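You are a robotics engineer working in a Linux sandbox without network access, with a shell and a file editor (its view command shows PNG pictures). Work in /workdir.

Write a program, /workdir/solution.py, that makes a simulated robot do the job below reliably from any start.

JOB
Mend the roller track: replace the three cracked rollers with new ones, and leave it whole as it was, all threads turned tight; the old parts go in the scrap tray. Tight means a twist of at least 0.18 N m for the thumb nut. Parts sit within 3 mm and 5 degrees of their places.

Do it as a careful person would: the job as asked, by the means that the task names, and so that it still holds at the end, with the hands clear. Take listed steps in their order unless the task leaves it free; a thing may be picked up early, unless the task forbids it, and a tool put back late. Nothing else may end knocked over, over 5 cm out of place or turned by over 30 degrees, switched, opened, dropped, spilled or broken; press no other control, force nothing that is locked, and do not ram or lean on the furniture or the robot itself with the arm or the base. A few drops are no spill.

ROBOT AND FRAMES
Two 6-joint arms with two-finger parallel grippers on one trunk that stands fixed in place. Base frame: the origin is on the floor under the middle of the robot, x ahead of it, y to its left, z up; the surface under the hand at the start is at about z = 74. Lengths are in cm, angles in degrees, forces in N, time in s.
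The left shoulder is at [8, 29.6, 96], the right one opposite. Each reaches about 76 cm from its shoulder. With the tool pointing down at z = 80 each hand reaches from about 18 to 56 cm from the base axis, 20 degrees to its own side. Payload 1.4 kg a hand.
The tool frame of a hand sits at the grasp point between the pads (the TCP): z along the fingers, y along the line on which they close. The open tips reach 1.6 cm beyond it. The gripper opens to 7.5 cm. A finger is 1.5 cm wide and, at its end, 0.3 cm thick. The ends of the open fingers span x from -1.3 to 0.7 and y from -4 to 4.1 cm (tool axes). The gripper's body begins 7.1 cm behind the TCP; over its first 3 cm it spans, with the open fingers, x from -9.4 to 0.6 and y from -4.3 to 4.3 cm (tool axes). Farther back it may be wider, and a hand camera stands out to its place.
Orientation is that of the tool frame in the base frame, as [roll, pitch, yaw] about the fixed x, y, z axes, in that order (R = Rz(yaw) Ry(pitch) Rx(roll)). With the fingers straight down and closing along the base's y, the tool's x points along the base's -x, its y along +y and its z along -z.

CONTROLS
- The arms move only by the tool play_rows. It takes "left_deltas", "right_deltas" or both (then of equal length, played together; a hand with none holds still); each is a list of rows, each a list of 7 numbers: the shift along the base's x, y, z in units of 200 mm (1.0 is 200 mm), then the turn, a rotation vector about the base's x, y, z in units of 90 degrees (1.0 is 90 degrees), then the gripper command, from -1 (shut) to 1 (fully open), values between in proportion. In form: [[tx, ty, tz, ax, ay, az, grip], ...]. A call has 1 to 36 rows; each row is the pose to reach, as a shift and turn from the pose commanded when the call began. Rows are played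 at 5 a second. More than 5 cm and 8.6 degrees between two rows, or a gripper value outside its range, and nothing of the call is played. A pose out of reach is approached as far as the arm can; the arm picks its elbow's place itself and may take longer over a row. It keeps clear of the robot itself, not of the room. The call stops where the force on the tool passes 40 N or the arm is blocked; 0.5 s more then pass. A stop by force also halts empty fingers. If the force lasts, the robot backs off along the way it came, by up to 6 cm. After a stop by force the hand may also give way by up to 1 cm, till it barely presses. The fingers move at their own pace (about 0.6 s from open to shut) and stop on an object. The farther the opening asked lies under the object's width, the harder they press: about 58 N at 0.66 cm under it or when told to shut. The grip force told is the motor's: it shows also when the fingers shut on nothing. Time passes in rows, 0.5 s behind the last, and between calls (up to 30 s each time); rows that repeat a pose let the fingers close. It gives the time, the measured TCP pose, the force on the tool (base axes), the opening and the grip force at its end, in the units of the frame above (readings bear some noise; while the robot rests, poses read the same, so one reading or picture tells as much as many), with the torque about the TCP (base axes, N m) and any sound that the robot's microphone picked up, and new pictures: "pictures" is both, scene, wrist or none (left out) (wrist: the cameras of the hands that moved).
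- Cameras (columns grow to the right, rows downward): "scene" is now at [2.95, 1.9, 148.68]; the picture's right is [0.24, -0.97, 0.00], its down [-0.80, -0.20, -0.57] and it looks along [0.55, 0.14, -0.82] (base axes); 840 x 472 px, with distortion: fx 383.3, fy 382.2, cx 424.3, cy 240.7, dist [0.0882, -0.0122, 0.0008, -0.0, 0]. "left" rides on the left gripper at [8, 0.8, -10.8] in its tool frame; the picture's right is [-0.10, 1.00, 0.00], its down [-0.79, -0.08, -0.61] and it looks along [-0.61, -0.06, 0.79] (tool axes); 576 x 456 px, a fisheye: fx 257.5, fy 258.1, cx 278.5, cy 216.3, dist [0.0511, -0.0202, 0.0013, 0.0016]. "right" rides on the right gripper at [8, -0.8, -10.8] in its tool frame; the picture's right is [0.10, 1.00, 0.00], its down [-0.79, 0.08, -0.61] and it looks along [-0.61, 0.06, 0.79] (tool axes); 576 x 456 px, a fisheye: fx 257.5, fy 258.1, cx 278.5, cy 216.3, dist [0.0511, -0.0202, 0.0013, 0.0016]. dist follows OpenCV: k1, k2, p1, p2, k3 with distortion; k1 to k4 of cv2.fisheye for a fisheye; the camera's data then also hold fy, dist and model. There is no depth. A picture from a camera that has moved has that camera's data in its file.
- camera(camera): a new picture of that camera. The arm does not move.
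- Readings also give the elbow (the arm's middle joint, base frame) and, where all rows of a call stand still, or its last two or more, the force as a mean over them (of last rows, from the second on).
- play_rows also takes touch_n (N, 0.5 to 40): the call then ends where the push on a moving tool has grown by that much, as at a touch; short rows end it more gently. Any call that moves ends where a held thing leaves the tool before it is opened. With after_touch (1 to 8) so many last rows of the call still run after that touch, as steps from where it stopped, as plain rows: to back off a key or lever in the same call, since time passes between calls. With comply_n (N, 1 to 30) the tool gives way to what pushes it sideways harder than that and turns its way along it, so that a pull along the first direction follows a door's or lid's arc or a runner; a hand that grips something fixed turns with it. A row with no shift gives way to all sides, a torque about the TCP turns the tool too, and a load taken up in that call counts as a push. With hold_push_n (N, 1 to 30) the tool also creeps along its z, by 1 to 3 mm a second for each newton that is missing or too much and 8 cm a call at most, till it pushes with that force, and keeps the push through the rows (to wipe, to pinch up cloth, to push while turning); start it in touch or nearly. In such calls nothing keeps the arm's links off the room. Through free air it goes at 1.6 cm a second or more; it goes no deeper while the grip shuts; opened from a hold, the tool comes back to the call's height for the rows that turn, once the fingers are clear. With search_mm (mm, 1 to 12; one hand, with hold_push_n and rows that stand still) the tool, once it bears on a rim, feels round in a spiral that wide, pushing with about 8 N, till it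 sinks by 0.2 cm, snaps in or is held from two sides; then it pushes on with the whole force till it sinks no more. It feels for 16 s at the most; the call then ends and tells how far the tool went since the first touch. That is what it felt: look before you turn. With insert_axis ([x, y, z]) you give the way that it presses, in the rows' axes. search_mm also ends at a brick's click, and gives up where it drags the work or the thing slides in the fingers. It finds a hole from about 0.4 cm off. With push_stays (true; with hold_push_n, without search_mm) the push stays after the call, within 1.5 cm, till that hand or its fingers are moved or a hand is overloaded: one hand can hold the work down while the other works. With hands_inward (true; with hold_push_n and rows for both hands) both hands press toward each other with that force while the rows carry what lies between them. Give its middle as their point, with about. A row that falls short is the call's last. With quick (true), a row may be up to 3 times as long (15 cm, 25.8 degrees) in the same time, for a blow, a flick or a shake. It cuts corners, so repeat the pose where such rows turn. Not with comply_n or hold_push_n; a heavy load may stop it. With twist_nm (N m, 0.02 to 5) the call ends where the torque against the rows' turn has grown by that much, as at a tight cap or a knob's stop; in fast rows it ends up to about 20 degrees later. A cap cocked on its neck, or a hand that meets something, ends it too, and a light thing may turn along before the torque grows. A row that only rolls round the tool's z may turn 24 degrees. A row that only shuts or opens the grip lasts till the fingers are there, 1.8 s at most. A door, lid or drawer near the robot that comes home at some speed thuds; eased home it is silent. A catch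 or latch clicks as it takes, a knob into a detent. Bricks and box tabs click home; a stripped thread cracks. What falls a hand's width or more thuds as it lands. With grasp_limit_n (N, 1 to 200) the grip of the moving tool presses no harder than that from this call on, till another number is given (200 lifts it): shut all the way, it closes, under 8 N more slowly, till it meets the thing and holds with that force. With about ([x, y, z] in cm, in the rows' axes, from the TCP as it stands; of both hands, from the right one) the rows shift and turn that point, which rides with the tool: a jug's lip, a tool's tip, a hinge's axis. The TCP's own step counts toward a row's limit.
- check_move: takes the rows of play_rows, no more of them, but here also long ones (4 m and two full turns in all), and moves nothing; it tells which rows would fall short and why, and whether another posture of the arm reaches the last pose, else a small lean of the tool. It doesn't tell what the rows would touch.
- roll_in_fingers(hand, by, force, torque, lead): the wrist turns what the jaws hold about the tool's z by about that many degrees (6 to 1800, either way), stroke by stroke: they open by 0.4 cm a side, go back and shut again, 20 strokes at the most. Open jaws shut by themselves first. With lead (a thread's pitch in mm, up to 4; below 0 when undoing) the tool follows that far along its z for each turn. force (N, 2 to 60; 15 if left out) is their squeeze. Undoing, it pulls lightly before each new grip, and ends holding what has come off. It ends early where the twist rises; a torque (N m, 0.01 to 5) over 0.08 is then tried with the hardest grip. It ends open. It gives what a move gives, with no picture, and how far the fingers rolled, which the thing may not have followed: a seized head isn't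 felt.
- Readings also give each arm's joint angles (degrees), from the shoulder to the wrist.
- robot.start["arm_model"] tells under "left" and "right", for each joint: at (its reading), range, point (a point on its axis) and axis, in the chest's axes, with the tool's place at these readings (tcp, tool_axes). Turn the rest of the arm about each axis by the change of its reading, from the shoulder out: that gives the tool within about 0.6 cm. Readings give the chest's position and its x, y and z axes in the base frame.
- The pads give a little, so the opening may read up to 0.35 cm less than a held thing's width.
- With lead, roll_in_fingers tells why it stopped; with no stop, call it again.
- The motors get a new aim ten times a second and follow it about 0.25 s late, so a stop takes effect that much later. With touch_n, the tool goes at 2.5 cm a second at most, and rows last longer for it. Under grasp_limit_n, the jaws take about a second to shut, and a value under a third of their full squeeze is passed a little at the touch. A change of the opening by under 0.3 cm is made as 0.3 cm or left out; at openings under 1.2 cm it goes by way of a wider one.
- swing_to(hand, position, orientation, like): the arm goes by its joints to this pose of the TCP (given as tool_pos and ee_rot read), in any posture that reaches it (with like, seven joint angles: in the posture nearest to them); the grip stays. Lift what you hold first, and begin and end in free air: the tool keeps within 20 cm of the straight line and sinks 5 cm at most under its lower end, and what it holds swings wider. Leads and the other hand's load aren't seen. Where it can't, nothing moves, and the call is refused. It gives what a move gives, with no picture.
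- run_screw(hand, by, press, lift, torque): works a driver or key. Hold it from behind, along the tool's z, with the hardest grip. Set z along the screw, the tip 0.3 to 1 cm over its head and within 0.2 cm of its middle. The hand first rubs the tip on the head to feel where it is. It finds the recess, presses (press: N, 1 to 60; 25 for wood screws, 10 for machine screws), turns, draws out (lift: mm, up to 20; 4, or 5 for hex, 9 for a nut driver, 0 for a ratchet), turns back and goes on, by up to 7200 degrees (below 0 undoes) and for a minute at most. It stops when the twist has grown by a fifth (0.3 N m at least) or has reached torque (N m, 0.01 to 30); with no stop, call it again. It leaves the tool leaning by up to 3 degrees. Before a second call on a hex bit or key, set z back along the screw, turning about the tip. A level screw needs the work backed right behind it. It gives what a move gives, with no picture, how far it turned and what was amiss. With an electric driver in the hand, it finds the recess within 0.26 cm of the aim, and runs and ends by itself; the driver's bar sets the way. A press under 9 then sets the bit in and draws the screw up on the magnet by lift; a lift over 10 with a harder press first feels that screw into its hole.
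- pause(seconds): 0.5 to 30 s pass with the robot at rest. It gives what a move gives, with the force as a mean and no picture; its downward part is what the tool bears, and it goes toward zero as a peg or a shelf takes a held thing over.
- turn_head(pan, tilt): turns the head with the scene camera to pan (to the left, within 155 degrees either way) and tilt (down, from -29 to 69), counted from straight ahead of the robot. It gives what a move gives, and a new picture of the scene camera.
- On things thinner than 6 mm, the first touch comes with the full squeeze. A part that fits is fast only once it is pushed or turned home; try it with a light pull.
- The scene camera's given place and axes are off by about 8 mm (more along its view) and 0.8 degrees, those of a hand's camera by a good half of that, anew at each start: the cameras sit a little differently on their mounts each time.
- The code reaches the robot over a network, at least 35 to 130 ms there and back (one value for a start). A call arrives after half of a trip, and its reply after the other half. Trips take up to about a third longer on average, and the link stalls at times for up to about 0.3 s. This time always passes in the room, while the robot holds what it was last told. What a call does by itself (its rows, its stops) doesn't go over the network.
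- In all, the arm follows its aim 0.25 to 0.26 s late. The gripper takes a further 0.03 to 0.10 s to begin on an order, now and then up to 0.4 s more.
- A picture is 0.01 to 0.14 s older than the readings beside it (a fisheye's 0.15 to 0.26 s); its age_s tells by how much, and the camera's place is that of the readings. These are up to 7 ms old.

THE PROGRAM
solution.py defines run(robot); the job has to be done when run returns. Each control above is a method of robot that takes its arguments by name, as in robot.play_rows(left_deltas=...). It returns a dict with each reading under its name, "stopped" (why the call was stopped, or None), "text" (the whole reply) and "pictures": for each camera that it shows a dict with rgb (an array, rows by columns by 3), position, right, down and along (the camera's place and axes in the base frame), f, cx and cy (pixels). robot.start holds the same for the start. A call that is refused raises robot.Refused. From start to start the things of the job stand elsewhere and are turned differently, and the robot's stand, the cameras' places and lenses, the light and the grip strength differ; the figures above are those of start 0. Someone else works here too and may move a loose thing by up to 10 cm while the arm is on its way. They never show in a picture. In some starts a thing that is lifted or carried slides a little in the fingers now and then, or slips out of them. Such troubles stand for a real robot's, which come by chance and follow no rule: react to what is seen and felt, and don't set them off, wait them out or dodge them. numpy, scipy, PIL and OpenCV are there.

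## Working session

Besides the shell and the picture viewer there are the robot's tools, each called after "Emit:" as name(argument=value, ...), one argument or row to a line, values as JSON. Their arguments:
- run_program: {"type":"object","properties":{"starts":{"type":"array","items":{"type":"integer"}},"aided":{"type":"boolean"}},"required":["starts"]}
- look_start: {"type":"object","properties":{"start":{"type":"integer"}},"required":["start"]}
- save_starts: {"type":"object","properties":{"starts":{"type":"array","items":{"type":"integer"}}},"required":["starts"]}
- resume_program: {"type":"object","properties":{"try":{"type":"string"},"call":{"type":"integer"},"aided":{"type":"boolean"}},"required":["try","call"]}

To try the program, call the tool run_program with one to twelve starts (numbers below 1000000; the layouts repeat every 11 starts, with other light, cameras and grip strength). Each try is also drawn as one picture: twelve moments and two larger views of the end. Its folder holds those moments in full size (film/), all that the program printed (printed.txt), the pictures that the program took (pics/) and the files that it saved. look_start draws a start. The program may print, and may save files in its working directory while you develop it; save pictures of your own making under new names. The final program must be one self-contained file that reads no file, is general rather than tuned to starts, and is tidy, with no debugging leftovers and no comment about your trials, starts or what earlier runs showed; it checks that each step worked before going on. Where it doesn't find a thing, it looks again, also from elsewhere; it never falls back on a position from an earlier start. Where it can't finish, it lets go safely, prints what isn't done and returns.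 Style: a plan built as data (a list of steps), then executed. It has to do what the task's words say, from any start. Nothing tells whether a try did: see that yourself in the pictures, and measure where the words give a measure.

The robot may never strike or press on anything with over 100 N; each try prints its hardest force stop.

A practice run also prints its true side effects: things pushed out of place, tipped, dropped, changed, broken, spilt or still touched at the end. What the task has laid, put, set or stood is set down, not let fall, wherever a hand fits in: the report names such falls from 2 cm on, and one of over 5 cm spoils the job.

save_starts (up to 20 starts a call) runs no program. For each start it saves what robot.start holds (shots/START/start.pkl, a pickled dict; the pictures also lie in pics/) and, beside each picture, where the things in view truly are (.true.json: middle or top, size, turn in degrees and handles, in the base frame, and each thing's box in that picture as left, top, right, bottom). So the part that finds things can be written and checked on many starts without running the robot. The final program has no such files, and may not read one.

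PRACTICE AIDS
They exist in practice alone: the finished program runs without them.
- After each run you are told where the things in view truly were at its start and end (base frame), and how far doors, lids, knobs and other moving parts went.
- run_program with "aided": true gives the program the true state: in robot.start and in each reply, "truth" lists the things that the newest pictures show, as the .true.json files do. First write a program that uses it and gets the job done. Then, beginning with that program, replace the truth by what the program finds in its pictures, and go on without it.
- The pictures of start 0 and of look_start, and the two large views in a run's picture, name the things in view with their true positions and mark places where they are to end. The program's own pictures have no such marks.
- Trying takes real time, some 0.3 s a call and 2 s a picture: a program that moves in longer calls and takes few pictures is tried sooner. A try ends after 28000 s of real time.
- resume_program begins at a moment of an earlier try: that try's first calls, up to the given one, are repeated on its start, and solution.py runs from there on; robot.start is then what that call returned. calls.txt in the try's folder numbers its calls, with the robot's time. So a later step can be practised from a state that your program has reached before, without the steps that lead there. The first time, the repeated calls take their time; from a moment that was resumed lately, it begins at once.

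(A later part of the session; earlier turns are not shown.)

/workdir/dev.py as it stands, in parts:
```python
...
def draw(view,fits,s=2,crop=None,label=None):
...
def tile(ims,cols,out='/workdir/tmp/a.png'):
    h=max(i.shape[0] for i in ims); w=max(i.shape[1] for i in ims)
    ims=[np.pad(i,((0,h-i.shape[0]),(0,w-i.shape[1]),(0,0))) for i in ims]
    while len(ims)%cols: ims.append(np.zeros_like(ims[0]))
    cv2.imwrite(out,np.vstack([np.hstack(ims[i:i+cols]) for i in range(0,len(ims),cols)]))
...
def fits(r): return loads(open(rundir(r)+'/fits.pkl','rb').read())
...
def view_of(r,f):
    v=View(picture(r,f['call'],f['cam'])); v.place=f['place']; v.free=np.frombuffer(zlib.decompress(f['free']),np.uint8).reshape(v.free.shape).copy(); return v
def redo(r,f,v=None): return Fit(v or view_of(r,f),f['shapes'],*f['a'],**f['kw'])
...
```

Emit:
run_program(
  starts=[42,43,44,45,46,47,48,49,50,51,52,53],
  aided=true,
)

```text
start 42: the program ran to its end; ended at 1030 s after 550 calls; force stops 0; side effects: none; picture: runs/048_start42/film.png
truly, at the start (base frame, cm): track frame middle [53.4, 18.4, 77.6], turned -83.0 degrees; blue roller middle [52.0, 55.5, 76.4], turned -84.0 degrees; blue roller middle [52.4, 26.1, 78.0], turned -83.0 degrees; blue roller middle [52.5, 50.4, 76.4], turned -84.0 degrees; blue roller middle [53.7, 15.8, 78.0], turned -83.0 degrees; blue roller middle [54.4, 10.6, 78.0], turned -83.0 degrees; blue roller middle [53.1, 45.2, 76.4], turned -84.0 degrees; guide bar middle [44.8, 17.3, 79.4], turned -83.0 degrees; guide bar middle [62.0, 19.5, 79.4], turned -83.0 degrees; thumb nut middle [44.8, 17.3, 80.9], turned -83.0 degrees; thumb nut middle [62.0, 19.5, 80.9], turned -83.0 degrees; cracked roller middle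 [51.7, 31.3, 78.0], turned -83.0 degrees; cracked roller middle [53.1, 21.0, 78.0], turned -83.0 degrees; cracked roller middle [55.1, 5.5, 78.0], turned -83.0 degrees; scrap top [52.8, -8.3, 74.4], turned -90.0 degrees; sponge middle [14.0, 66.8, 86.6]
truly, at the end (base frame, cm): track frame middle [53.4, 18.4, 77.6], turned -83.0 degrees; blue roller middle [55.1, 5.5, 78.0], turned -83.0 degrees; blue roller middle [52.4, 26.2, 78.0], turned -83.0 degrees; blue roller middle [53.1, 21.0, 78.0], turned -83.0 degrees; blue roller middle [53.7, 15.9, 78.0], turned -83.0 degrees; blue roller middle [54.4, 10.7, 78.0], turned -83.0 degrees; blue roller middle [51.9, 31.3, 78.0], turned -83.0 degrees; guide bar middle [44.9, 17.2, 79.4], turned -83.0 degrees; guide bar middle [62.0, 19.5, 79.4], turned -83.0 degrees; thumb nut middle [44.8, 17.3, 81.6], turned -96.0 degrees; thumb nut middle [62.0, 19.5, 80.9], turned -83.0 degrees; cracked roller middle [53.1, -13.1, 76.0], turned -91.0 degrees; cracked roller middle [52.7, -4.5, 76.0], turned -98.0 degrees; cracked roller middle [52.6, -8.8, 76.0], turned -90.0 degrees; scrap top [52.8, -8.1, 74.4], turned -91.0 degrees; glasses case middle [37.8, -37.0, 75.8], turned -3.0 degrees
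Could not scrap cracked roller 3: injected slip
Could not fit a sound roller as number 3: injected slip
Could not fit a sound roller as number 6: injected slip
Could not fit a sound roller as number 6: injected slip
The track is mended.
pics 203 real 1793s

start 43: the program ran to its end; ended at 858 s after 434 calls; force stops 0; side effects: none; picture: runs/048_start43/film.png
truly, at the start (base frame, cm): track frame middle [53.9, 13.4, 77.6], turned -81.0 degrees; blue roller middle [46.5, 48.8, 76.4], turned -95.0 degrees; blue roller middle [52.7, 21.1, 78.0], turned -81.0 degrees; blue roller middle [46.0, 43.6, 76.4], turned -95.0 degrees; blue roller middle [54.3, 10.9, 78.0], turned -81.0 degrees; blue roller middle [55.1, 5.7, 78.0], turned -81.0 degrees; blue roller middle [45.6, 38.5, 76.4], turned -95.0 degrees; guide bar middle [45.3, 12.1, 79.4], turned -81.0 degrees; guide bar middle [62.5, 14.8, 79.4], turned -81.0 degrees; thumb nut middle [45.3, 12.1, 80.9], turned -81.0 degrees; thumb nut middle [62.5, 14.8, 80.9], turned -81.0 degrees; cracked roller middle [51.9, 26.3, 78.0], turned -81.0 degrees; cracked roller middle [53.5, 16.0, 78.0], turned -81.0 degrees; cracked roller middle [55.9, 0.6, 78.0], turned -81.0 degrees; scrap top [52.8, -13.3, 74.4], turned -90.0 degrees; roller rest middle [46.0, 43.6, 74.6], turned -95.0 degrees
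truly, at the end (base frame, cm): track frame middle [53.9, 13.4, 77.6], turned -81.0 degrees; blue roller middle [55.9, 0.6, 78.0], turned -81.0 degrees; blue roller middle [52.7, 21.2, 78.0], turned -81.0 degrees; blue roller middle [53.5, 16.1, 78.0], turned -81.0 degrees; blue roller middle [54.3, 11.0, 78.0], turned -81.0 degrees; blue roller middle [55.1, 5.8, 78.0], turned -81.0 degrees; blue roller middle [52.0, 26.3, 78.0], turned -81.0 degrees; guide bar middle [45.3, 12.1, 79.4], turned -81.0 degrees; guide bar middle [62.5, 14.8, 79.4], turned -81.0 degrees; thumb nut middle [45.3, 12.1, 81.6], turned -97.0 degrees; thumb nut middle [62.5, 14.8, 80.9], turned -81.0 degrees; cracked roller middle [52.6, -17.8, 76.0], turned -91.0 degrees; cracked roller middle [53.1, -8.9, 76.0], turned -96.0 degrees; cracked roller middle [53.0, -12.6, 76.0], turned -92.0 degrees; scrap top [52.9, -12.9, 74.4], turned -92.0 degrees; glasses case middle [37.8, -42.0, 75.8], turned -3.0 degrees
Could not scrap cracked roller 1: injected slip
Could not take stock: injected slip
The track is mended.
pics 156 real 1527s

start 44: the program ran to its end; ended at 992 s after 516 calls; force stops 0; side effects: none; picture: runs/048_start44/film.png
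truly, at the start (base frame, cm): track frame middle [54.2, 12.7, 77.6], turned -84.0 degrees; blue roller middle [41.6, 46.4, 76.4], turned -66.0 degrees; blue roller middle [53.5, 20.5, 78.0], turned -84.0 degrees; blue roller middle [43.8, 41.7, 76.4], turned -66.0 degrees; blue roller middle [54.5, 10.1, 78.0], turned -84.0 degrees; blue roller middle [55.0, 5.0, 78.0], turned -84.0 degrees; blue roller middle [45.9, 37.0, 76.4], turned -66.0 degrees; guide bar middle [45.6, 11.9, 79.4], turned -84.0 degrees; guide bar middle [62.9, 13.6, 79.4], turned -84.0 degrees; thumb nut middle [45.6, 11.9, 80.9], turned -84.0 degrees; thumb nut middle [62.9, 13.6, 80.9], turned -84.0 degrees; cracked roller middle [53.0, 25.7, 78.0], turned -84.0 degrees; cracked roller middle [54.0, 15.3, 78.0], turned -84.0 degrees; cracked roller middle [55.5, -0.2, 78.0], turned -84.0 degrees; scrap top [52.8, -13.3, 74.4], turned -90.0 degrees; roller rest middle [43.8, 41.6, 74.6], turned -66.0 degrees
truly, at the end (base frame, cm): track frame middle [54.2, 12.7, 77.6], turned -84.0 degrees; blue roller middle [54.1, 15.3, 78.0], turned -84.0 degrees; blue roller middle [53.5, 20.6, 78.0], turned -84.0 degrees; blue roller middle [55.6, -0.2, 78.0], turned -84.0 degrees; blue roller middle [54.5, 10.2, 78.0], turned -84.0 degrees; blue roller middle [55.0, 5.0, 78.0], turned -84.0 degrees; blue roller middle [53.2, 25.6, 78.0], turned -84.0 degrees; guide bar middle [45.6, 11.8, 79.4], turned -84.0 degrees; guide bar middle [62.9, 13.6, 79.4], turned -84.0 degrees; thumb nut middle [45.6, 11.9, 81.6], turned -98.0 degrees; thumb nut middle [62.9, 13.6, 80.9], turned -84.0 degrees; cracked roller middle [53.0, -18.6, 76.0], turned -90.0 degrees; cracked roller middle [52.2, -10.2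, 76.0], turned -96.0 degrees; cracked roller middle [52.9, -14.3, 76.0], turned -90.0 degrees; scrap top [52.7, -13.5, 74.4], turned -90.0 degrees; glasses case middle [37.8, -42.0, 75.8], turned -3.0 degrees
Could not scrap cracked roller 1: injected slip
Could not fit a sound roller as number 1: injected slip
The track is mended.
pics 192 real 1849s

start 45: the program ran to its end; ended at 1008 s after 527 calls; force stops 0; side effects: none; picture: runs/048_start45/film.png
truly, at the start (base frame, cm): track frame middle [55.5, 19.2, 77.6], turned -86.0 degrees; blue roller middle [49.3, 51.7, 76.4], turned -95.0 degrees; blue roller middle [54.9, 27.0, 78.0], turned -86.0 degrees; blue roller middle [48.9, 46.5, 76.4], turned -95.0 degrees; blue roller middle [55.6, 16.6, 78.0], turned -86.0 degrees; blue roller middle [56.0, 11.4, 78.0], turned -86.0 degrees; blue roller middle [48.5, 41.3, 76.4], turned -95.0 degrees; guide bar middle [46.8, 18.6, 79.4], turned -86.0 degrees; guide bar middle [64.1, 19.8, 79.4], turned -86.0 degrees; thumb nut middle [46.8, 18.6, 80.9], turned -86.0 degrees; thumb nut middle [64.1, 19.8, 80.9], turned -86.0 degrees; cracked roller middle [54.5, 32.2, 78.0], turned -86.0 degrees; cracked roller middle [55.3, 21.8, 78.0], turned -86.0 degrees; cracked roller middle [56.4, 6.2, 78.0], turned -86.0 degrees; scrap top [57.8, -8.3, 74.4], turned -90.0 degrees; roller rest middle [48.9, 46.4, 74.6], turned -95.0 degrees
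truly, at the end (base frame, cm): track frame middle [55.4, 19.2, 77.6], turned -86.0 degrees; blue roller middle [56.4, 6.3, 78.0], turned -86.0 degrees; blue roller middle [54.9, 26.9, 78.0], turned -86.0 degrees; blue roller middle [55.2, 21.8, 78.0], turned -86.0 degrees; blue roller middle [55.6, 16.5, 78.0], turned -86.0 degrees; blue roller middle [56.0, 11.3, 78.0], turned -86.0 degrees; blue roller middle [54.6, 32.1, 78.0], turned -86.0 degrees; guide bar middle [46.8, 18.5, 79.4], turned -85.0 degrees; guide bar middle [64.1, 19.8, 79.4], turned -86.0 degrees; thumb nut middle [46.8, 18.6, 81.6], turned -99.0 degrees; thumb nut middle [64.1, 19.8, 80.9], turned -86.0 degrees; cracked roller middle [58.2, -12.6, 76.0], turned -88.0 degrees; cracked roller middle [57.6, -4.2, 76.0], turned -98.0 degrees; cracked roller middle [57.8, -8.3, 76.0], turned -91.0 degrees; scrap top [57.7, -8.0, 74.4], turned -91.0 degrees; glasses case middle [42.8, -37.0, 75.8], turned -3.0 degrees
Could not take off the near guide bar: the guide bar has slipped out
Could not fit a sound roller as number 1: injected slip
Could not fit a sound roller as number 6: injected slip
Could not fit a sound roller as number 6: injected slip
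Could not put the guide bar back: stopped in row 3 (left hand): the held thing left the tool
The track is mended.
pics 197 real 1821s

start 46: the program ran to its end; ended at 774 s after 394 calls; force stops 0; side effects: none; picture: runs/048_start46/film.png
truly, at the start (base frame, cm): track frame middle [53.8, 13.7, 77.6], turned -80.0 degrees; blue roller middle [56.9, 49.8, 76.4], turned -120.0 degrees; blue roller middle [52.4, 21.4, 78.0], turned -80.0 degrees; blue roller middle [54.3, 45.3, 76.4], turned -120.0 degrees; blue roller middle [54.2, 11.1, 78.0], turned -80.0 degrees; blue roller middle [55.2, 6.0, 78.0], turned -80.0 degrees; blue roller middle [51.7, 40.8, 76.4], turned -120.0 degrees; guide bar middle [45.2, 12.1, 79.4], turned -80.0 degrees; guide bar middle [62.3, 15.2, 79.4], turned -80.0 degrees; thumb nut middle [45.2, 12.1, 80.9], turned -80.0 degrees; thumb nut middle [62.3, 15.2, 80.9], turned -80.0 degrees; cracked roller middle [51.4, 26.5, 78.0], turned -80.0 degrees; cracked roller middle [53.3, 16.2, 78.0], turned -80.0 degrees; cracked roller middle [56.1, 0.9, 78.0], turned -80.0 degrees; scrap top [52.8, -13.3, 74.4], turned -90.0 degrees; scrap tray middle [52.8, -13.3, 76.0], turned -90.0 degrees
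truly, at the end (base frame, cm): track frame middle [53.7, 13.7, 77.6], turned -80.0 degrees; blue roller middle [56.1, 0.9, 78.0], turned -80.0 degrees; blue roller middle [52.4, 21.3, 78.0], turned -80.0 degrees; blue roller middle [53.3, 16.3, 78.0], turned -80.0 degrees; blue roller middle [54.2, 11.0, 78.0], turned -80.0 degrees; blue roller middle [55.2, 5.9, 78.0], turned -80.0 degrees; blue roller middle [51.3, 26.5, 78.0], turned -80.0 degrees; guide bar middle [45.2, 12.0, 79.4], turned -80.0 degrees; guide bar middle [62.3, 15.2, 79.4], turned -80.0 degrees; thumb nut middle [45.2, 12.1, 81.6], turned -83.0 degrees; thumb nut middle [62.3, 15.2, 80.9], turned -80.0 degrees; cracked roller middle [52.2, -18.2, 76.0], turned -91.0 degrees; cracked roller middle [53.0, -9.4, 76.0], turned -98.0 degrees; cracked roller middle [52.5, -13.6, 76.0], turned -91.0 degrees; scrap top [53.0, -13.1, 74.4], turned -91.0 degrees; glasses case middle [37.8, -42.0, 75.8], turned -3.0 degrees
The track is mended.
pics 145 real 1431s

start 47: the program ran to its end; ended at 1015 s after 515 calls; force stops 0; side effects: none; picture: runs/048_start47/film.png
truly, at the start (base frame, cm): track frame middle [53.1, 19.4, 77.6], turned -84.0 degrees; blue roller middle [53.9, 53.0, 76.4], turned -95.0 degrees; blue roller middle [52.4, 27.2, 78.0], turned -84.0 degrees; blue roller middle [53.4, 47.8, 76.4], turned -95.0 degrees; blue roller middle [53.4, 16.8, 78.0], turned -84.0 degrees; blue roller middle [53.9, 11.6, 78.0], turned -84.0 degrees; blue roller middle [52.9, 42.7, 76.4], turned -95.0 degrees; guide bar middle [44.5, 18.5, 79.4], turned -84.0 degrees; guide bar middle [61.8, 20.2, 79.4], turned -84.0 degrees; thumb nut middle [44.5, 18.5,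 80.9], turned -84.0 degrees; thumb nut middle [61.8, 20.2, 80.9], turned -84.0 degrees; cracked roller middle [51.9, 32.3, 78.0], turned -84.0 degrees; cracked roller middle [52.9, 22.0, 78.0], turned -84.0 degrees; cracked roller middle [54.4, 6.5, 78.0], turned -84.0 degrees; scrap top [52.8, -8.3, 74.4], turned -90.0 degrees; scrap tray middle [52.8, -8.3, 76.0], turned -90.0 degrees
truly, at the end (base frame, cm): track frame middle [53.1, 19.4, 77.6], turned -84.0 degrees; blue roller middle [54.5, 6.5, 78.0], turned -84.0 degrees; blue roller middle [52.4, 27.1, 78.0], turned -84.0 degrees; blue roller middle [52.8, 22.0, 78.0], turned -84.0 degrees; blue roller middle [53.4, 16.7, 78.0], turned -84.0 degrees; blue roller middle [53.9, 11.5, 78.0], turned -84.0 degrees; blue roller middle [51.9, 32.3, 78.0], turned -84.0 degrees; guide bar middle [44.5, 18.4, 79.4], turned -84.0 degrees; guide bar middle [61.8, 20.2, 79.4], turned -84.0 degrees; thumb nut middle [44.5, 18.5, 81.6], turned -127.0 degrees; thumb nut middle [61.8, 20.2, 80.9], turned -84.0 degrees; cracked roller middle [53.2, -12.5, 76.0], turned -86.0 degrees; cracked roller middle [52.8, -4.4, 76.0], turned -97.0 degrees; cracked roller middle [52.5, -8.8, 76.0], turned -90.0 degrees; scrap top [52.7, -8.1, 74.4], turned -91.0 degrees; glasses case middle [37.8, -37.0, 75.8], turned -3.0 degrees
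Could not take off the near guide bar: injected slip
Could not fit a sound roller as number 1: injected slip
Could not start the thumb nut: injected slip
Could not start the thumb nut: injected slip
The track is mended.
pics 188 real 1810s

start 48: the program ran to its end; ended at 1217 s after 547 calls; force stops 0; side effects: none; picture: runs/048_start48/film.png
truly, at the start (base frame, cm): track frame middle [53.7, 13.9, 77.6], turned -84.0 degrees; blue roller middle [41.2, 48.3, 76.4], turned -59.0 degrees; blue roller middle [53.0, 21.7, 78.0], turned -84.0 degrees; blue roller middle [43.8, 43.8, 76.4], turned -59.0 degrees; blue roller middle [54.0, 11.4, 78.0], turned -84.0 degrees; blue roller middle [54.5, 6.2, 78.0], turned -84.0 degrees; blue roller middle [46.5, 39.4, 76.4], turned -59.0 degrees; guide bar middle [45.1, 13.1, 79.4], turned -84.0 degrees; guide bar middle [62.4, 14.8, 79.4], turned -84.0 degrees; thumb nut middle [45.1, 13.1, 80.9], turned -84.0 degrees; thumb nut middle [62.4, 14.8, 80.9], turned -84.0 degrees; cracked roller middle [52.5, 26.9, 78.0], turned -84.0 degrees; cracked roller middle [53.5, 16.5, 78.0], turned -84.0 degrees; cracked roller middle [55.0, 1.0, 78.0], turned -84.0 degrees; scrap top [52.8, -13.3, 74.4], turned -90.0 degrees; scrap tray middle [52.8, -13.3, 76.0], turned -90.0 degrees
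truly, at the end (base frame, cm): track frame middle [53.2, 13.8, 77.6], turned -84.0 degrees; blue roller middle [54.6, 1.0, 78.0], turned -84.0 degrees; blue roller middle [52.4, 21.5, 78.0], turned -84.0 degrees; blue roller middle [52.8, 16.4, 78.0], turned -84.0 degrees; blue roller middle [53.3, 11.1, 78.0], turned -84.0 degrees; blue roller middle [54.0, 6.1, 78.0], turned -84.0 degrees; blue roller middle [52.0, 26.8, 78.0], turned -84.0 degrees; guide bar middle [44.6, 12.8, 79.4], turned -84.0 degrees; guide bar middle [61.8, 14.7, 79.4], turned -84.0 degrees; thumb nut middle [44.5, 12.9, 81.6], turned -97.0 degrees; thumb nut middle [61.8, 14.7, 80.9], turned -84.0 degrees; cracked roller middle [52.6, -17.2, 76.0], turned -88.0 degrees; cracked roller middle [52.8, -8.6, 76.0], turned -96.0 degrees; cracked roller middle [52.7, -12.4, 76.0], turned -91.0 degrees; scrap top [52.8, -13.0, 74.4], turned -91.0 degrees; glasses case middle [37.8, -42.0, 75.8], turned -3.0 degrees
Could not scrap cracked roller 3: injected slip
Could not scrap the loose cracked roller: the cracked roller is not where it was
Could not scrap the loose cracked roller: the cracked roller is not where it was
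Could not scrap the loose cracked roller: the cracked roller is out of reach
Could not scrap the loose cracked roller: the cracked roller is out of reach
Could not put the guide bar back: injected slip
The track is mended.
pics 201 real 2000s

start 49: the program ran to its end; ended at 432 s after 175 calls; force stops 0; side effects: none; picture: runs/048_start49/film.png
truly, at the start (base frame, cm): track frame middle [54.6, 13.3, 77.6], turned -86.0 degrees; blue roller middle [53.8, 48.0, 76.4], turned -100.0 degrees; blue roller middle [54.0, 21.1, 78.0], turned -86.0 degrees; blue roller middle [52.9, 42.9, 76.4], turned -100.0 degrees; blue roller middle [54.8, 10.7, 78.0], turned -86.0 degrees; blue roller middle [55.1, 5.6, 78.0], turned -86.0 degrees; blue roller middle [52.1, 37.8, 76.4], turned -100.0 degrees; guide bar middle [45.9, 12.7, 79.4], turned -86.0 degrees; guide bar middle [63.3, 14.0, 79.4], turned -86.0 degrees; thumb nut middle [45.9, 12.7, 80.9], turned -86.0 degrees; thumb nut middle [63.3, 14.0, 80.9], turned -86.0 degrees; cracked roller middle [53.6, 26.3, 78.0], turned -86.0 degrees; cracked roller middle [54.4, 15.9, 78.0], turned -86.0 degrees; cracked roller middle [55.5, 0.4, 78.0], turned -86.0 degrees; scrap top [52.8, -13.3, 74.4], turned -90.0 degrees; roller rest middle [52.9, 42.8, 74.6], turned -100.0 degrees
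truly, at the end (base frame, cm): track frame middle [54.6, 13.3, 77.6], turned -86.0 degrees; blue roller middle [53.8, 48.0, 76.4], turned -100.0 degrees; blue roller middle [54.0, 21.2, 78.0], turned -86.0 degrees; blue roller middle [52.9, 42.9, 76.4], turned -100.0 degrees; blue roller middle [54.8, 10.8, 78.0], turned -86.0 degrees; blue roller middle [55.1, 5.6, 78.0], turned -86.0 degrees; blue roller middle [52.1, 37.8, 76.4], turned -100.0 degrees; guide bar middle [46.0, 12.8, 79.4], turned -86.0 degrees; guide bar middle [63.3, 14.0, 79.4], turned -86.0 degrees; thumb nut middle [43.3, 13.1, 74.7], turned -4.0 degrees; thumb nut middle [63.3, 14.0, 80.9], turned -86.0 degrees; cracked roller middle [53.6, 26.4, 78.0], turned -86.0 degrees; cracked roller middle [54.4, 16.0, 78.0], turned -86.0 degrees; cracked roller middle [55.5, 0.5, 78.0], turned -86.0 degrees; scrap top [52.8, -13.3, 74.4], turned -90.0 degrees; glasses case middle [37.8, -42.0, 75.8], turned -3.0 degrees
Could not take off the near thumb nut: injected slip
Could not take off the near thumb nut: the hand meets something
Could not take off the near thumb nut: the hand meets something
Could not take off the near thumb nut: the hand meets something
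Could not take off the near thumb nut: the hand meets something
Could not take off the near thumb nut: the hand meets something
Not done: take off the near thumb nut; take off the near guide bar; scrap cracked roller 1; fit a sound roller as number 1; scrap cracked roller 3; fit a sound roller as number 3; scrap cracked roller 6; fit a sound roller as number 6; check the rollers; put the guide bar back; start the thumb nut; tighten the thumb nut; check the rollers once more; look the track over and clear the hand
pics 43 real 717s

start 50: the program ran to its end; ended at 1516 s after 794 calls; force stops 0; side effects: none; picture: runs/048_start50/film.png
truly, at the start (base frame, cm): track frame middle [54.3, 14.0, 77.6], turned -86.0 degrees; blue roller middle [40.2, 46.5, 76.4], turned -83.0 degrees; blue roller middle [53.7, 21.8, 78.0], turned -86.0 degrees; blue roller middle [40.8, 41.3, 76.4], turned -83.0 degrees; blue roller middle [54.5, 11.4, 78.0], turned -86.0 degrees; blue roller middle [54.8, 6.2, 78.0], turned -86.0 degrees; blue roller middle [41.5, 36.1, 76.4], turned -83.0 degrees; guide bar middle [45.6, 13.4, 79.4], turned -86.0 degrees; guide bar middle [63.0, 14.6, 79.4], turned -86.0 degrees; thumb nut middle [45.6, 13.4, 80.9], turned -86.0 degrees; thumb nut middle [63.0, 14.6, 80.9], turned -86.0 degrees; cracked roller middle [53.4, 27.0, 78.0], turned -86.0 degrees; cracked roller middle [54.1, 16.6, 78.0], turned -86.0 degrees; cracked roller middle [55.2, 1.1, 78.0], turned -86.0 degrees; scrap top [52.8, -13.3, 74.4], turned -90.0 degrees; roller rest middle [40.8, 41.2, 74.6], turned -83.0 degrees
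truly, at the end (base frame, cm): track frame middle [54.3, 14.0, 77.6], turned -86.0 degrees; blue roller middle [53.2, 27.0, 78.0], turned -86.0 degrees; blue roller middle [53.8, 21.8, 78.0], turned -86.0 degrees; blue roller middle [54.1, 16.6, 78.0], turned 94.0 degrees; blue roller middle [54.4, 11.5, 78.0], turned -86.0 degrees; blue roller middle [54.8, 6.3, 78.0], turned -86.0 degrees; blue roller middle [55.1, 1.1, 78.0], turned -86.0 degrees; guide bar middle [45.6, 13.4, 79.4], turned -86.0 degrees; guide bar middle [62.9, 14.6, 79.4], turned -86.0 degrees; thumb nut middle [45.6, 13.4, 81.6], turned -100.0 degrees; thumb nut middle [62.9, 14.6, 80.9], turned -86.0 degrees; cracked roller middle [52.6, -17.2, 76.0], turned -86.0 degrees; cracked roller middle [53.2, -8.9, 76.0], turned -96.0 degrees; cracked roller middle [52.8, -12.6, 76.0], turned -91.0 degrees; scrap top [53.0, -12.9, 74.4], turned -91.0 degrees; glasses case middle [37.8, -42.0, 75.8], turned -3.0 degrees
Could not take off the near guide bar: injected slip
Could not take off the near guide bar: injected slip
Could not fit a sound roller as number 1: injected slip
Could not fit a sound roller as number 1: injected slip
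Could not take stock: the hand meets something
Could not scrap cracked roller 3: injected slip
Could not fit a sound roller as number 3: injected slip
Could not fit a sound roller as number 3: injected slip
Could not fit a sound roller as number 6: injected slip
Could not put the guide bar back: injected slip
Could not put the guide bar back: injected slip
Could not put the guide bar back: injected slip
The track is mended.
pics 297 real 2349s

start 51: the program ran to its end; ended at 860 s after 422 calls; force stops 0; side effects: none; picture: runs/048_start51/film.png
truly, at the start (base frame, cm): track frame middle [54.8, 12.6, 77.6], turned -85.0 degrees; blue roller middle [41.7, 47.7, 76.4], turned -78.0 degrees; blue roller middle [54.1, 20.4, 78.0], turned -85.0 degrees; blue roller middle [42.8, 42.6, 76.4], turned -78.0 degrees; blue roller middle [55.0, 10.0, 78.0], turned -85.0 degrees; blue roller middle [55.5, 4.8, 78.0], turned -85.0 degrees; blue roller middle [43.9, 37.6, 76.4], turned -78.0 degrees; guide bar middle [46.1, 11.8, 79.4], turned -85.0 degrees; guide bar middle [63.5, 13.4, 79.4], turned -85.0 degrees; thumb nut middle [46.1, 11.8, 80.9], turned -85.0 degrees; thumb nut middle [63.5, 13.4, 80.9], turned -85.0 degrees; cracked roller middle [53.6, 25.6, 78.0], turned -85.0 degrees; cracked roller middle [54.6, 15.2, 78.0], turned -85.0 degrees; cracked roller middle [56.0, -0.3, 78.0], turned -85.0 degrees; scrap top [52.8, -13.3, 74.4], turned -90.0 degrees; roller rest middle [42.8, 42.6, 74.6], turned -78.0 degrees
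truly, at the end (base frame, cm): track frame middle [54.8, 12.6, 77.6], turned -85.0 degrees; blue roller middle [56.2, -0.3, 78.0], turned -85.0 degrees; blue roller middle [54.1, 20.5, 78.0], turned -85.0 degrees; blue roller middle [54.7, 15.3, 78.0], turned -85.0 degrees; blue roller middle [55.0, 10.1, 78.0], turned -85.0 degrees; blue roller middle [55.5, 4.8, 78.0], turned -85.0 degrees; blue roller middle [53.8, 25.7, 78.0], turned -85.0 degrees; guide bar middle [46.2, 11.8, 79.4], turned -85.0 degrees; guide bar middle [63.5, 13.4, 79.4], turned -85.0 degrees; thumb nut middle [46.8, 11.2, 81.5], turned -114.0 degrees; thumb nut middle [63.5, 13.4, 80.9], turned -85.0 degrees; cracked roller middle [53.4, -17.3, 76.0], turned -86.0 degrees; cracked roller middle [52.9, -9.1, 76.0], turned -97.0 degrees; cracked roller middle [53.0, -13.0, 76.0], turned -91.0 degrees; scrap top [52.8, -13.2, 74.4], turned -91.0 degrees; glasses case middle [37.8, -42.0, 75.8], turned -3.0 degrees
The track is mended.
pics 154 real 1596s

start 52: the program ran to its end; ended at 722 s after 289 calls; force stops 0; side effects: none; picture: runs/048_start52/film.png
truly, at the start (base frame, cm): track frame middle [54.6, 13.6, 77.6], turned -89.0 degrees; blue roller middle [46.8, 49.1, 76.4], turned -62.0 degrees; blue roller middle [54.4, 21.4, 78.0], turned -89.0 degrees; blue roller middle [49.3, 44.5, 76.4], turned -62.0 degrees; blue roller middle [54.6, 11.0, 78.0], turned -89.0 degrees; blue roller middle [54.7, 5.8, 78.0], turned -89.0 degrees; blue roller middle [51.7, 39.9, 76.4], turned -62.0 degrees; guide bar middle [45.9, 13.4, 79.4], turned -89.0 degrees; guide bar middle [63.3, 13.8, 79.4], turned -89.0 degrees; thumb nut middle [45.9, 13.4,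 80.9], turned -89.0 degrees; thumb nut middle [63.3, 13.8, 80.9], turned -89.0 degrees; cracked roller middle [54.3, 26.6, 78.0], turned -89.0 degrees; cracked roller middle [54.5, 16.2, 78.0], turned -89.0 degrees; cracked roller middle [54.8, 0.6, 78.0], turned -89.0 degrees; scrap top [52.8, -13.3, 74.4], turned -90.0 degrees; roller rest middle [49.3, 44.4, 74.6], turned -62.0 degrees
truly, at the end (base frame, cm): track frame middle [54.5, 13.6, 77.6], turned -89.0 degrees; blue roller middle [46.8, 49.1, 76.4], turned -62.0 degrees; blue roller middle [54.4, 21.3, 78.0], turned -89.0 degrees; blue roller middle [49.3, 44.5, 76.4], turned -62.0 degrees; blue roller middle [54.6, 10.9, 78.0], turned -89.0 degrees; blue roller middle [54.7, 5.7, 78.0], turned -89.0 degrees; blue roller middle [54.3, 41.2, 76.4], turned -61.0 degrees; guide bar middle [40.8, 12.6, 74.8], turned -89.0 degrees; guide bar middle [63.2, 13.8, 79.4], turned -89.0 degrees; thumb nut middle [36.0, 13.1, 74.7], turned -106.0 degrees; thumb nut middle [63.2, 13.8, 80.9], turned -89.0 degrees; cracked roller middle [69.5, 50.4, 75.6], turned -87.0 degrees; cracked roller middle [54.5, 16.1, 78.0], turned -89.0 degrees; cracked roller middle [54.8, 0.5, 78.0], turned -89.0 degrees; scrap top [52.8, -13.3, 74.4], turned -90.0 degrees; glasses case middle [37.8, -42.0, 75.8], turned -3.0 degrees
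Could not scrap cracked roller 1: injected slip
Could not scrap the loose cracked roller: the cracked roller is not where it was
Could not scrap the loose cracked roller: the cracked roller is not where it was
Could not scrap the loose cracked roller: the cracked roller is not where it was
Could not scrap the loose cracked roller: the cracked roller is not where it was
Could not scrap the loose cracked roller: the cracked roller is not where it was
Could not scrap the loose cracked roller: the cracked roller is not where it was
Not done: scrap the loose cracked roller; fit a sound roller as number 1; scrap cracked roller 3; fit a sound roller as number 3; scrap cracked roller 6; fit a sound roller as number 6; check the rollers; put the guide bar back; start the thumb nut; tighten the thumb nut; check the rollers once more; look the track over and clear the hand
pics 94 real 1219s

start 53: the program ran to its end; ended at 1135 s after 493 calls; force stops 0; side effects: none; picture: runs/048_start53/film.png
truly, at the start (base frame, cm): track frame middle [53.4, 18.4, 77.6], turned -83.0 degrees; blue roller middle [52.0, 55.6, 76.4], turned -84.0 degrees; blue roller middle [52.4, 26.1, 78.0], turned -83.0 degrees; blue roller middle [52.5, 50.4, 76.4], turned -84.0 degrees; blue roller middle [53.7, 15.8, 78.0], turned -83.0 degrees; blue roller middle [54.4, 10.7, 78.0], turned -83.0 degrees; blue roller middle [53.1, 45.2, 76.4], turned -84.0 degrees; guide bar middle [44.8, 17.3, 79.4], turned -83.0 degrees; guide bar middle [62.0, 19.5, 79.4], turned -83.0 degrees; thumb nut middle [44.8, 17.3, 80.9], turned -83.0 degrees; thumb nut middle [62.0, 19.5, 80.9], turned -83.0 degrees; cracked roller middle [51.7, 31.3, 78.0], turned -83.0 degrees;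 cracked roller middle [53.1, 21.0, 78.0], turned -83.0 degrees; cracked roller middle [55.1, 5.5, 78.0], turned -83.0 degrees; scrap top [52.8, -8.3, 74.4], turned -90.0 degrees; scrap tray middle [52.8, -8.3, 76.0], turned -90.0 degrees
truly, at the end (base frame, cm): track frame middle [53.4, 18.4, 77.6], turned -83.0 degrees; blue roller middle [52.0, 55.6, 76.4], turned -84.0 degrees; blue roller middle [52.2, 26.2, 78.0], turned -83.0 degrees; blue roller middle [53.0, 20.9, 78.0], turned -83.0 degrees; blue roller middle [53.9, 15.8, 78.0], turned -83.0 degrees; blue roller middle [54.4, 10.6, 78.0], turned -83.0 degrees; blue roller middle [51.8, 31.3, 78.0], turned -82.0 degrees; guide bar middle [39.6, 16.5, 74.8], turned -83.0 degrees; guide bar middle [62.0, 19.5, 79.4], turned -83.0 degrees; thumb nut middle [35.1, 15.8, 74.7], turned -105.0 degrees; thumb nut middle [62.0, 19.5, 80.9], turned -83.0 degrees; cracked roller middle [52.6, -11.2, 76.0], turned -90.0 degrees; cracked roller middle [52.6, -3.1, 76.0], turned -90.0 degrees; cracked roller middle [52.7, -7.4, 76.0], turned -91.0 degrees; scrap top [52.7, -7.9, 74.4], turned -91.0 degrees; glasses case middle [37.8, -37.0, 75.8], turned -3.0 degrees
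Could not take off the near guide bar: injected slip
Could not fit a sound roller as number 3: injected slip
Could not scrap cracked roller 6: injected slip
Could not scrap the loose cracked roller: the cracked roller is not where it was
Could not scrap the loose cracked roller: the cracked roller is not where it was
Could not scrap the loose cracked roller: the cracked roller is not where it was
Could not scrap the loose cracked roller: the cracked roller is not where it was
Could not scrap the loose cracked roller: the cracked roller is not where it was
Could not scrap the loose cracked roller: the place is out of reach
Not done: scrap the loose cracked roller; fit a sound roller as number 6; check the rollers; put the guide bar back; start the thumb nut; tighten the thumb nut; check the rollers once more; look the track over and clear the hand
pics 182 real 1839s
```

```bash
cd /workdir; ./lq 048_start51 190 | tail -14; echo; ./lq 048_start49 190 | tail -28 | head -18
```

```text
[382 754s] take thumb nut [-0.06 0. -0.01 0.17 0.12 -0.01]
[386 757s] held unseen thumb nut 0.44 0.45 19
[386 757s] slid thumb nut [ 0.02 -0.02 0.02 0.17 0.1 -0.01]
[394 781s] nut rubbed [-0.04 -0.08 1.55] [-0.7 0.8 3.3]
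[395 786s] nut turned [-0.26 0.17 1.55] [ 1.8 -1. 5.9]
[396 787s] pull 0.9 [ 1.7 -0.2 0.2]
[402 806s] nut rubbed [-0.01 -0.14 1.51] [1.2 0.4 5.1]
[403 811s] nut turned [-0.19 0.05 1.53] [ 1.3 -1.1 6.5]
[404 812s] pull 0.85 [ 2.6 -1. -0.4]
[410 832s] nut rubbed [-0.15 -0.13 1.58] [-0.4 -0.2 4. ]
[411 836s] nut turned [-0.18 0.36 1.43] [-0.8 0.4 2.6]
[412 837s] pull 0.26 [-1.2 0.9 -0.6]
[421 854s] sits guide bar 0.0 0.99 173 0.13
[422 860s] END

[15 42s] sighting 0.93 [54.5 13.14 73.91 -0.32 1.05 2.65]
[15 42s] survey [-0.1 -0.06 -0.18 0.22 0.19 -1.41] [54.57 13.3 74.08 0.06 0.41 4.12] [pale, blue, pale, blue, blue, pale, blue, blue, blue] [[52.7, 37.7, 76.4], [53.6, 43.1, 76.4], [54.2, 48
[21 50s] take thumb nut [ 0.05 0. 0.11 -0.01 -0.23 -0.15]
[80 225s] nut bias 14 [-0.03 -0.11 -0. ]
[81 226s] pull 0.0 [-0.3 -1.3 -6.5]
[87 240s] nut bias 15 [-0. -0.06 -0. ]
[88 241s] pull -0.01 [-4.2 0.9 -4.2]
[94 254s] nut bias 16 [-0.02 -0.06 -0. ]
[95 255s] pull 0.92 [-2.7 0.8 -0.3]
[98 260s] INJECT thumb nut [-11.62 0.37 11.24 -0.47 -0.59 106.5 ] [remove_nut, put_aside, lower, travel, settle]
[99 261s] !! [heard: thud]
[100 262s] TROUBLE take off the near thumb nut injected slip [remove_nut, put_aside, lower, travel, settle, press, play]
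[111 287s] spot thumb nut 0.78, 0.74, 53, [43.18, 13.07, 74.91, 0.03, 0.68, -0. ], 0.2 2
[111 287s] crowding 2
[115 300s] TROUBLE take off the near thumb nut the hand meets something [remove_nut, take, draw_clear, steer, travel, settle]
[126 325s] spot thumb nut 0.87, 0.81, 65, [43.21, 13.03, 74.95, -0. , 0.62, -0. ], 0.1 4
[126 325s] crowding 0
[129 330s] TROUBLE take off the near thumb nut the hand meets something [remove_nut, take, steer, travel, settle]
```

```bash
cd /workdir && ./lq 048_start52 170 | grep -A22 INJECT; echo;  ./lq 048_start53 170 | grep -A24 "INJECT cracked"
```

```text
[149 340s] INJECT cracked roller [-2.78 13.13 5.51 0.08 9.68 0.13] [scrap_roller, lift, move]
[151 343s] TROUBLE scrap cracked roller 1 injected slip [scrap_roller, lift, move, play]
[156 353s] lowered cracked roller [ 1.91 0.1 2.77 0.56 -4.49 -0.41] [ 1.5 0.4 -0.4]
[166 375s] lowered cracked roller [ 1.56 0.33 2.46 0.84 -3.72 -0.35] [-0.1 -0.1 0. ]
[171 386s] lowered cracked roller [ 1.01 0.32 2.44 1.27 -2.35 -0.74] [0.3 0.2 1.7]
[177 398s] lowered cracked roller [ 1.17 0.42 1.52 1.17 -3.07 -0.21] [ 0. -0.1 1.5]
[186 418s] spot cracked roller None 0
[190 432s] spot cracked roller 0.77, 0.56, 97, [ 45.41, 12.91, 81.52, -2.94, -3.74, -88.46], 1.9 2
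[190 432s] crowding 0
[194 443s] unseen cracked roller 0.32 0.25 73
[194 443s] TROUBLE scrap the loose cracked roller the cracked roller is not where it was [scrap_roller, take, steer, <lambda>, see]
[205 469s] spot cracked roller None 0
[209 488s] spot cracked roller None 0
[211 497s] spot cracked roller 0.96, 0.94, 144, [ 28.21, 10.07, 79.05, 6.06, -12.74, 58.35], 23.0 1
[211 497s] crowding 0
[215 507s] unseen cracked roller 0.12 0.11 24
[215 507s] TROUBLE scrap the loose cracked roller the cracked roller is not where it was [scrap_roller, take, steer, <lambda>, see]
[226 535s] spot cracked roller None 0
[230 555s] spot cracked roller 0.68, 0.56, 96, [ 45.35, 12.95, 81.47, -2.78, -3.62, -88.52], 2.0 3
[230 555s] crowding 0
[234 566s] unseen cracked roller 0.35 0.25 78
[234 566s] TROUBLE scrap the loose cracked roller the cracked roller is not where it was [scrap_roller, take, steer, <lambda>, see]
[245 593s] spot cracked roller None 0

[352 696s] INJECT cracked roller [ -4.05 -27.11 8.97 -12.23 1.79 -8.59] [scrap_roller, find, look_for, travel, settle]
[354 699s] TROUBLE scrap cracked roller 6 injected slip [scrap_roller, find, look_for, travel, settle, press, play]
[365 724s] spot cracked roller None 0
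[369 743s] spot cracked roller None 0
[371 748s] spot cracked roller None 0
[373 755s] spot cracked roller None 0
[377 769s] spot cracked roller None 0
[379 779s] spot cracked roller 0.85, 0.41, 84, [ 45.06, 12.16, 81.71, -2.17, -1.61, -82.3 ], 5.4 2
[379 779s] crowding 0
[383 791s] unseen cracked roller 0.27 0.17 62
[383 791s] TROUBLE scrap the loose cracked roller the cracked roller is not where it was [scrap_roller, take, steer, <lambda>, see]
[394 817s] spot cracked roller None 0
[398 835s] spot cracked roller None 0
[400 844s] spot cracked roller 0.93, 0.9, 139, [ 45.38, 15.96, 76.14, -4.25, -3.64, -81.77], 2.6 1
[400 844s] crowding 2
[404 856s] unseen cracked roller 0.52 0.15 9
[404 856s] TROUBLE scrap the loose cracked roller the cracked roller is not where it was [scrap_roller, take, draw_clear, steer, <lambda>, see]
[415 883s] spot cracked roller None 0
[419 900s] spot cracked roller None 0
[421 909s] spot cracked roller None 0
[423 920s] spot cracked roller None 0
[427 934s] spot cracked roller 0.84, 0.41, 83, [ 45.06, 12.22, 81.52, -4.33, -4.69, -81.61], 5.7 3
[427 934s] crowding 0
[431 946s] unseen cracked roller 0.29 0.17 59
[431 946s] TROUBLE scrap the loose cracked roller the cracked roller is not where it was [scrap_roller, take, steer, <lambda>, see]
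```

```bash
cd /workdir && ./lq 048_start51 190 | grep -E "nut|survey|pull" | head -16; cat > tmp/w.py <<'E'
exec(open('/workdir/dev.py').read())
r='048_start51'; F,C=fits(r); ims=[]
cs=sorted({f['call'] for f in F if 376<f['call']<422}); print(cs)
for c in [c for c in cs if c<416][-11:]+[cs[-1]]:
    fs=[f for f in F if f['call']==c]; v=view_of(r,fs[0]); best={}
    for f in fs:
        k=len(f['shapes'])
        if k not in best or f['share']>best[k]['share']: best[k]=f
    qs=[redo(r,f,v) for f in best.values()]
    ims.append(draw(v,qs,2.4,(205,130,180,140),f"{c} "+' '.join(f"{q.share:.2f}" for q in qs)))
tile(ims,4)
for n,k,x in C:
    if 390<=n<=413 and k=='play_rows': print(n,x['left_tool_pos'],x['left_force'],x['left_gripper_width'])
E
python tmp/w.py
```

```text
[15 42s] survey [ 0.03 0.27 -0. -0.1 -0.08 3.97] [55.26 11.98 74.64 -0.63 -2.56 4.37] [pale, blue, pale, blue, blue, pale, blue, blue, blue] [[45.2, 37.4, 76.4], [44.3, 42.5, 76.4], [42.8, 4
[25 56s] take thumb nut [ 0.03 0.03 -0.06 0.18 -0.09 0.01]
[89 243s] nut bias 14 [-0.04 -0.05 -0. ]
[90 244s] pull 0.13 [-0.4 -0.2 -6.8]
[96 258s] nut bias 15 [-0.01 -0.06 -0. ]
[97 259s] pull 0.06 [ 1.8 -1.9 -7.4]
[103 273s] nut bias 16 [-0.04 -0.06 0. ]
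[104 274s] pull 0.77 [ 0.7 -0.6 -0.4]
[111 292s] lowered thumb nut [ 0. -0.01 0.13 -0.2 -0.12 0.01] [-0.6 -0.3 2.3]
[374 742s] spot thumb nut 0.99, 0.99, 77, [37.13, 10.29, 74.89, -0.2 , -0.11, 4.34], 0.3 6
[382 754s] take thumb nut [-0.06 0. -0.01 0.17 0.12 -0.01]
[386 757s] held unseen thumb nut 0.44 0.45 19
[386 757s] slid thumb nut [ 0.02 -0.02 0.02 0.17 0.1 -0.01]
[394 781s] nut rubbed [-0.04 -0.08 1.55] [-0.7 0.8 3.3]
[395 786s] nut turned [-0.26 0.17 1.55] [ 1.8 -1. 5.9]
[396 787s] pull 0.9 [ 1.7 -0.2 0.2]
[378, 380, 382, 384, 386, 389, 391, 393, 399, 401, 407, 409, 417, 419, 421]
390 [46.56, 11.58, 84.23] [0.4, 0.0, -1.1] 2.81
392 [46.51, 11.61, 84.19] [0.6, -0.1, 0.7] 2.81
394 [46.5, 11.54, 84.1] [-0.7, 0.8, 3.3] 2.81
395 [45.66, 11.06, 84.07] [1.8, -1.0, 5.9] 2.81
396 [45.97, 10.87, 84.97] [1.7, -0.2, 0.2] 2.81
397 [46.58, 11.58, 84.92] [0.0, 0.2, 0.5] 2.81
398 [46.58, 11.58, 84.92] [-0.3, -0.4, -0.7] 2.81
400 [46.52, 11.61, 84.2] [-0.4, -0.2, 0.7] 2.81
402 [46.55, 11.51, 84.08] [1.2, 0.4, 5.1] 2.81
403 [45.74, 10.97, 84.08] [1.3, -1.1, 6.5] 2.81
404 [46.0, 10.7, 84.93] [2.6, -1.0, -0.4] 2.81
405 [46.59, 11.66, 84.86] [-1.8, 0.7, -0.3] 2.81
406 [46.59, 11.6, 84.87] [0.1, -0.3, -0.8] 2.81
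408 [46.37, 11.54, 84.18] [-0.6, 0.5, 0.7] 2.81
410 [46.38, 11.45, 84.12] [-0.4, -0.2, 4.0] 2.81
411 [45.72, 11.22, 83.95] [-0.8, 0.4, 2.6] 2.81
412 [45.71, 11.06, 84.21] [-1.2, 0.9, -0.6] 2.81
413 [45.84, 10.99, 84.09] [1.9, -1.2, 6.8] 2.81
```

View /workdir/tmp/a.png

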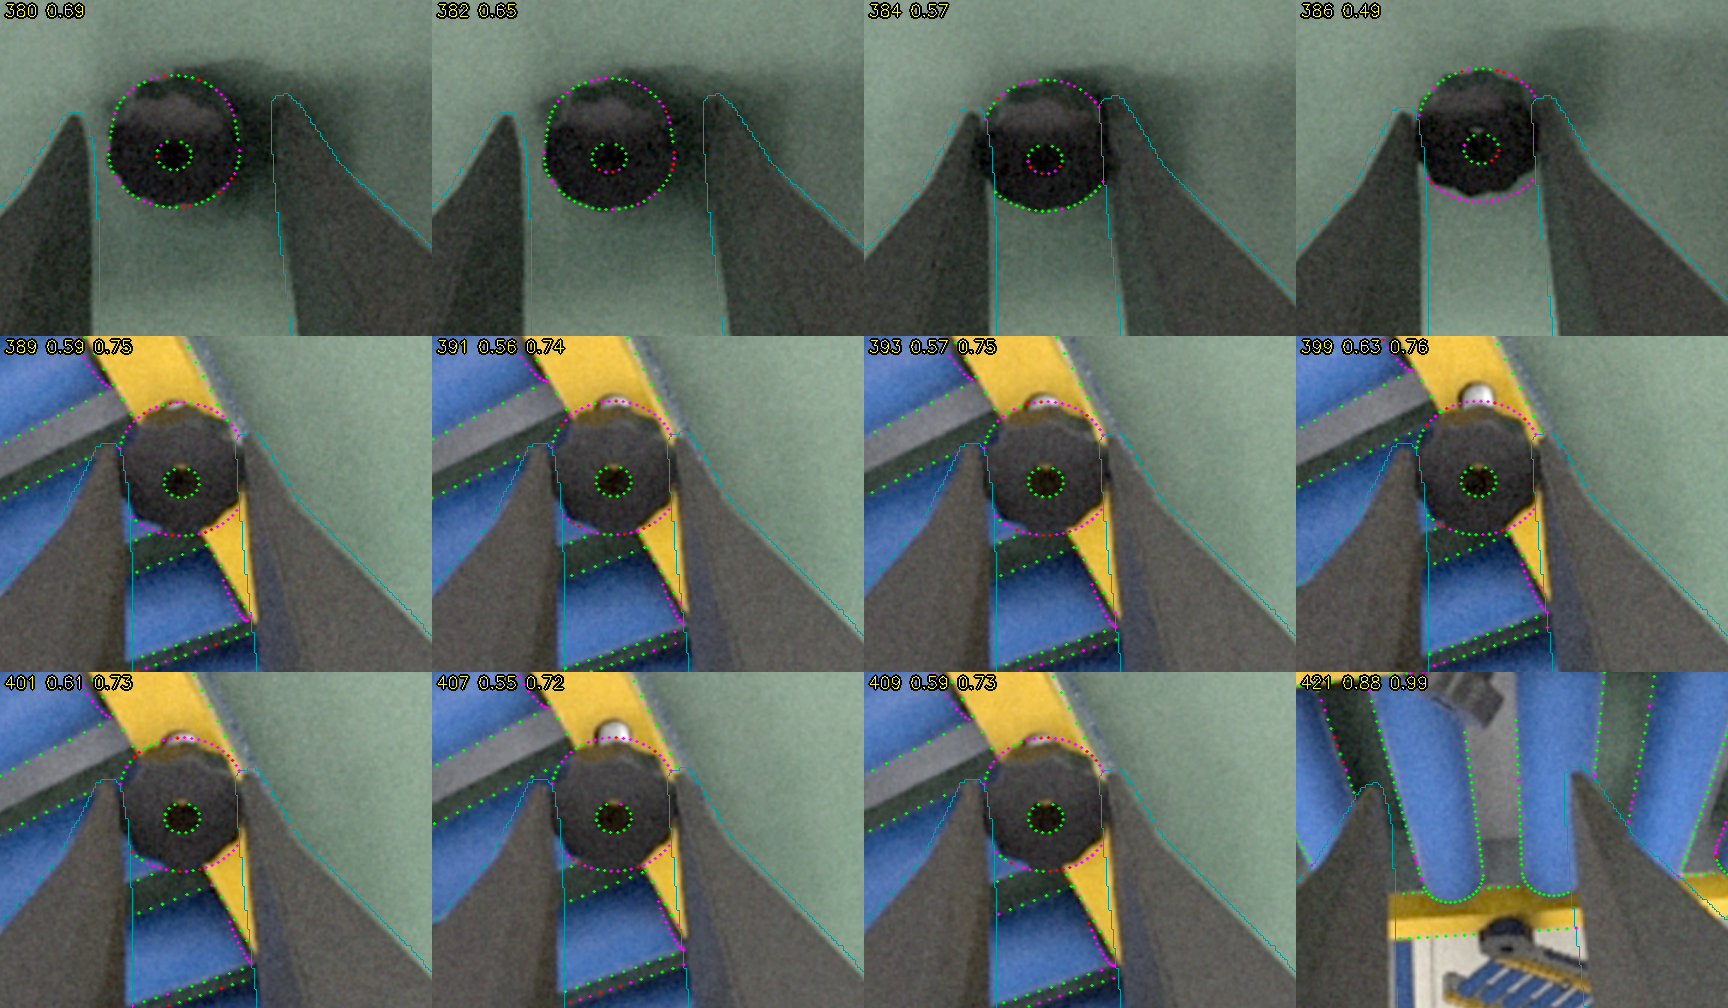

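```bash
cd /workdir && for d in runs/041_* runs/044_* runs/048_*; do echo -n "${d:5} "; grep -E "nut rubbed|nut turned|held unseen thumb" $d/log.txt | sed -E 's/\[[0-9]+ [0-9]+s\] //; s/nut rubbed \[ *[-0-9.]+ +[-0-9.]+ +([-0-9.]+) *\].*/R\1/; s/nut turned \[ *[-0-9.]+ +[-0-9.]+ +([-0-9.]+) *\].*/T\1/; s/held unseen thumb nut ([0-9.]+).*/U\1/' | tr '\n' ' '; echo; done | paste - - | column -t -s$'\t' | cut -c1-200; grep -h "held unseen" runs/04[148]_*/log.txt | awk '{print $5,$6}' | sort | uniq -c
```

```text
      2 cracked roller
      5 guide bar
     20 sound roller
      3 thumb nutbash: column: command not found
```

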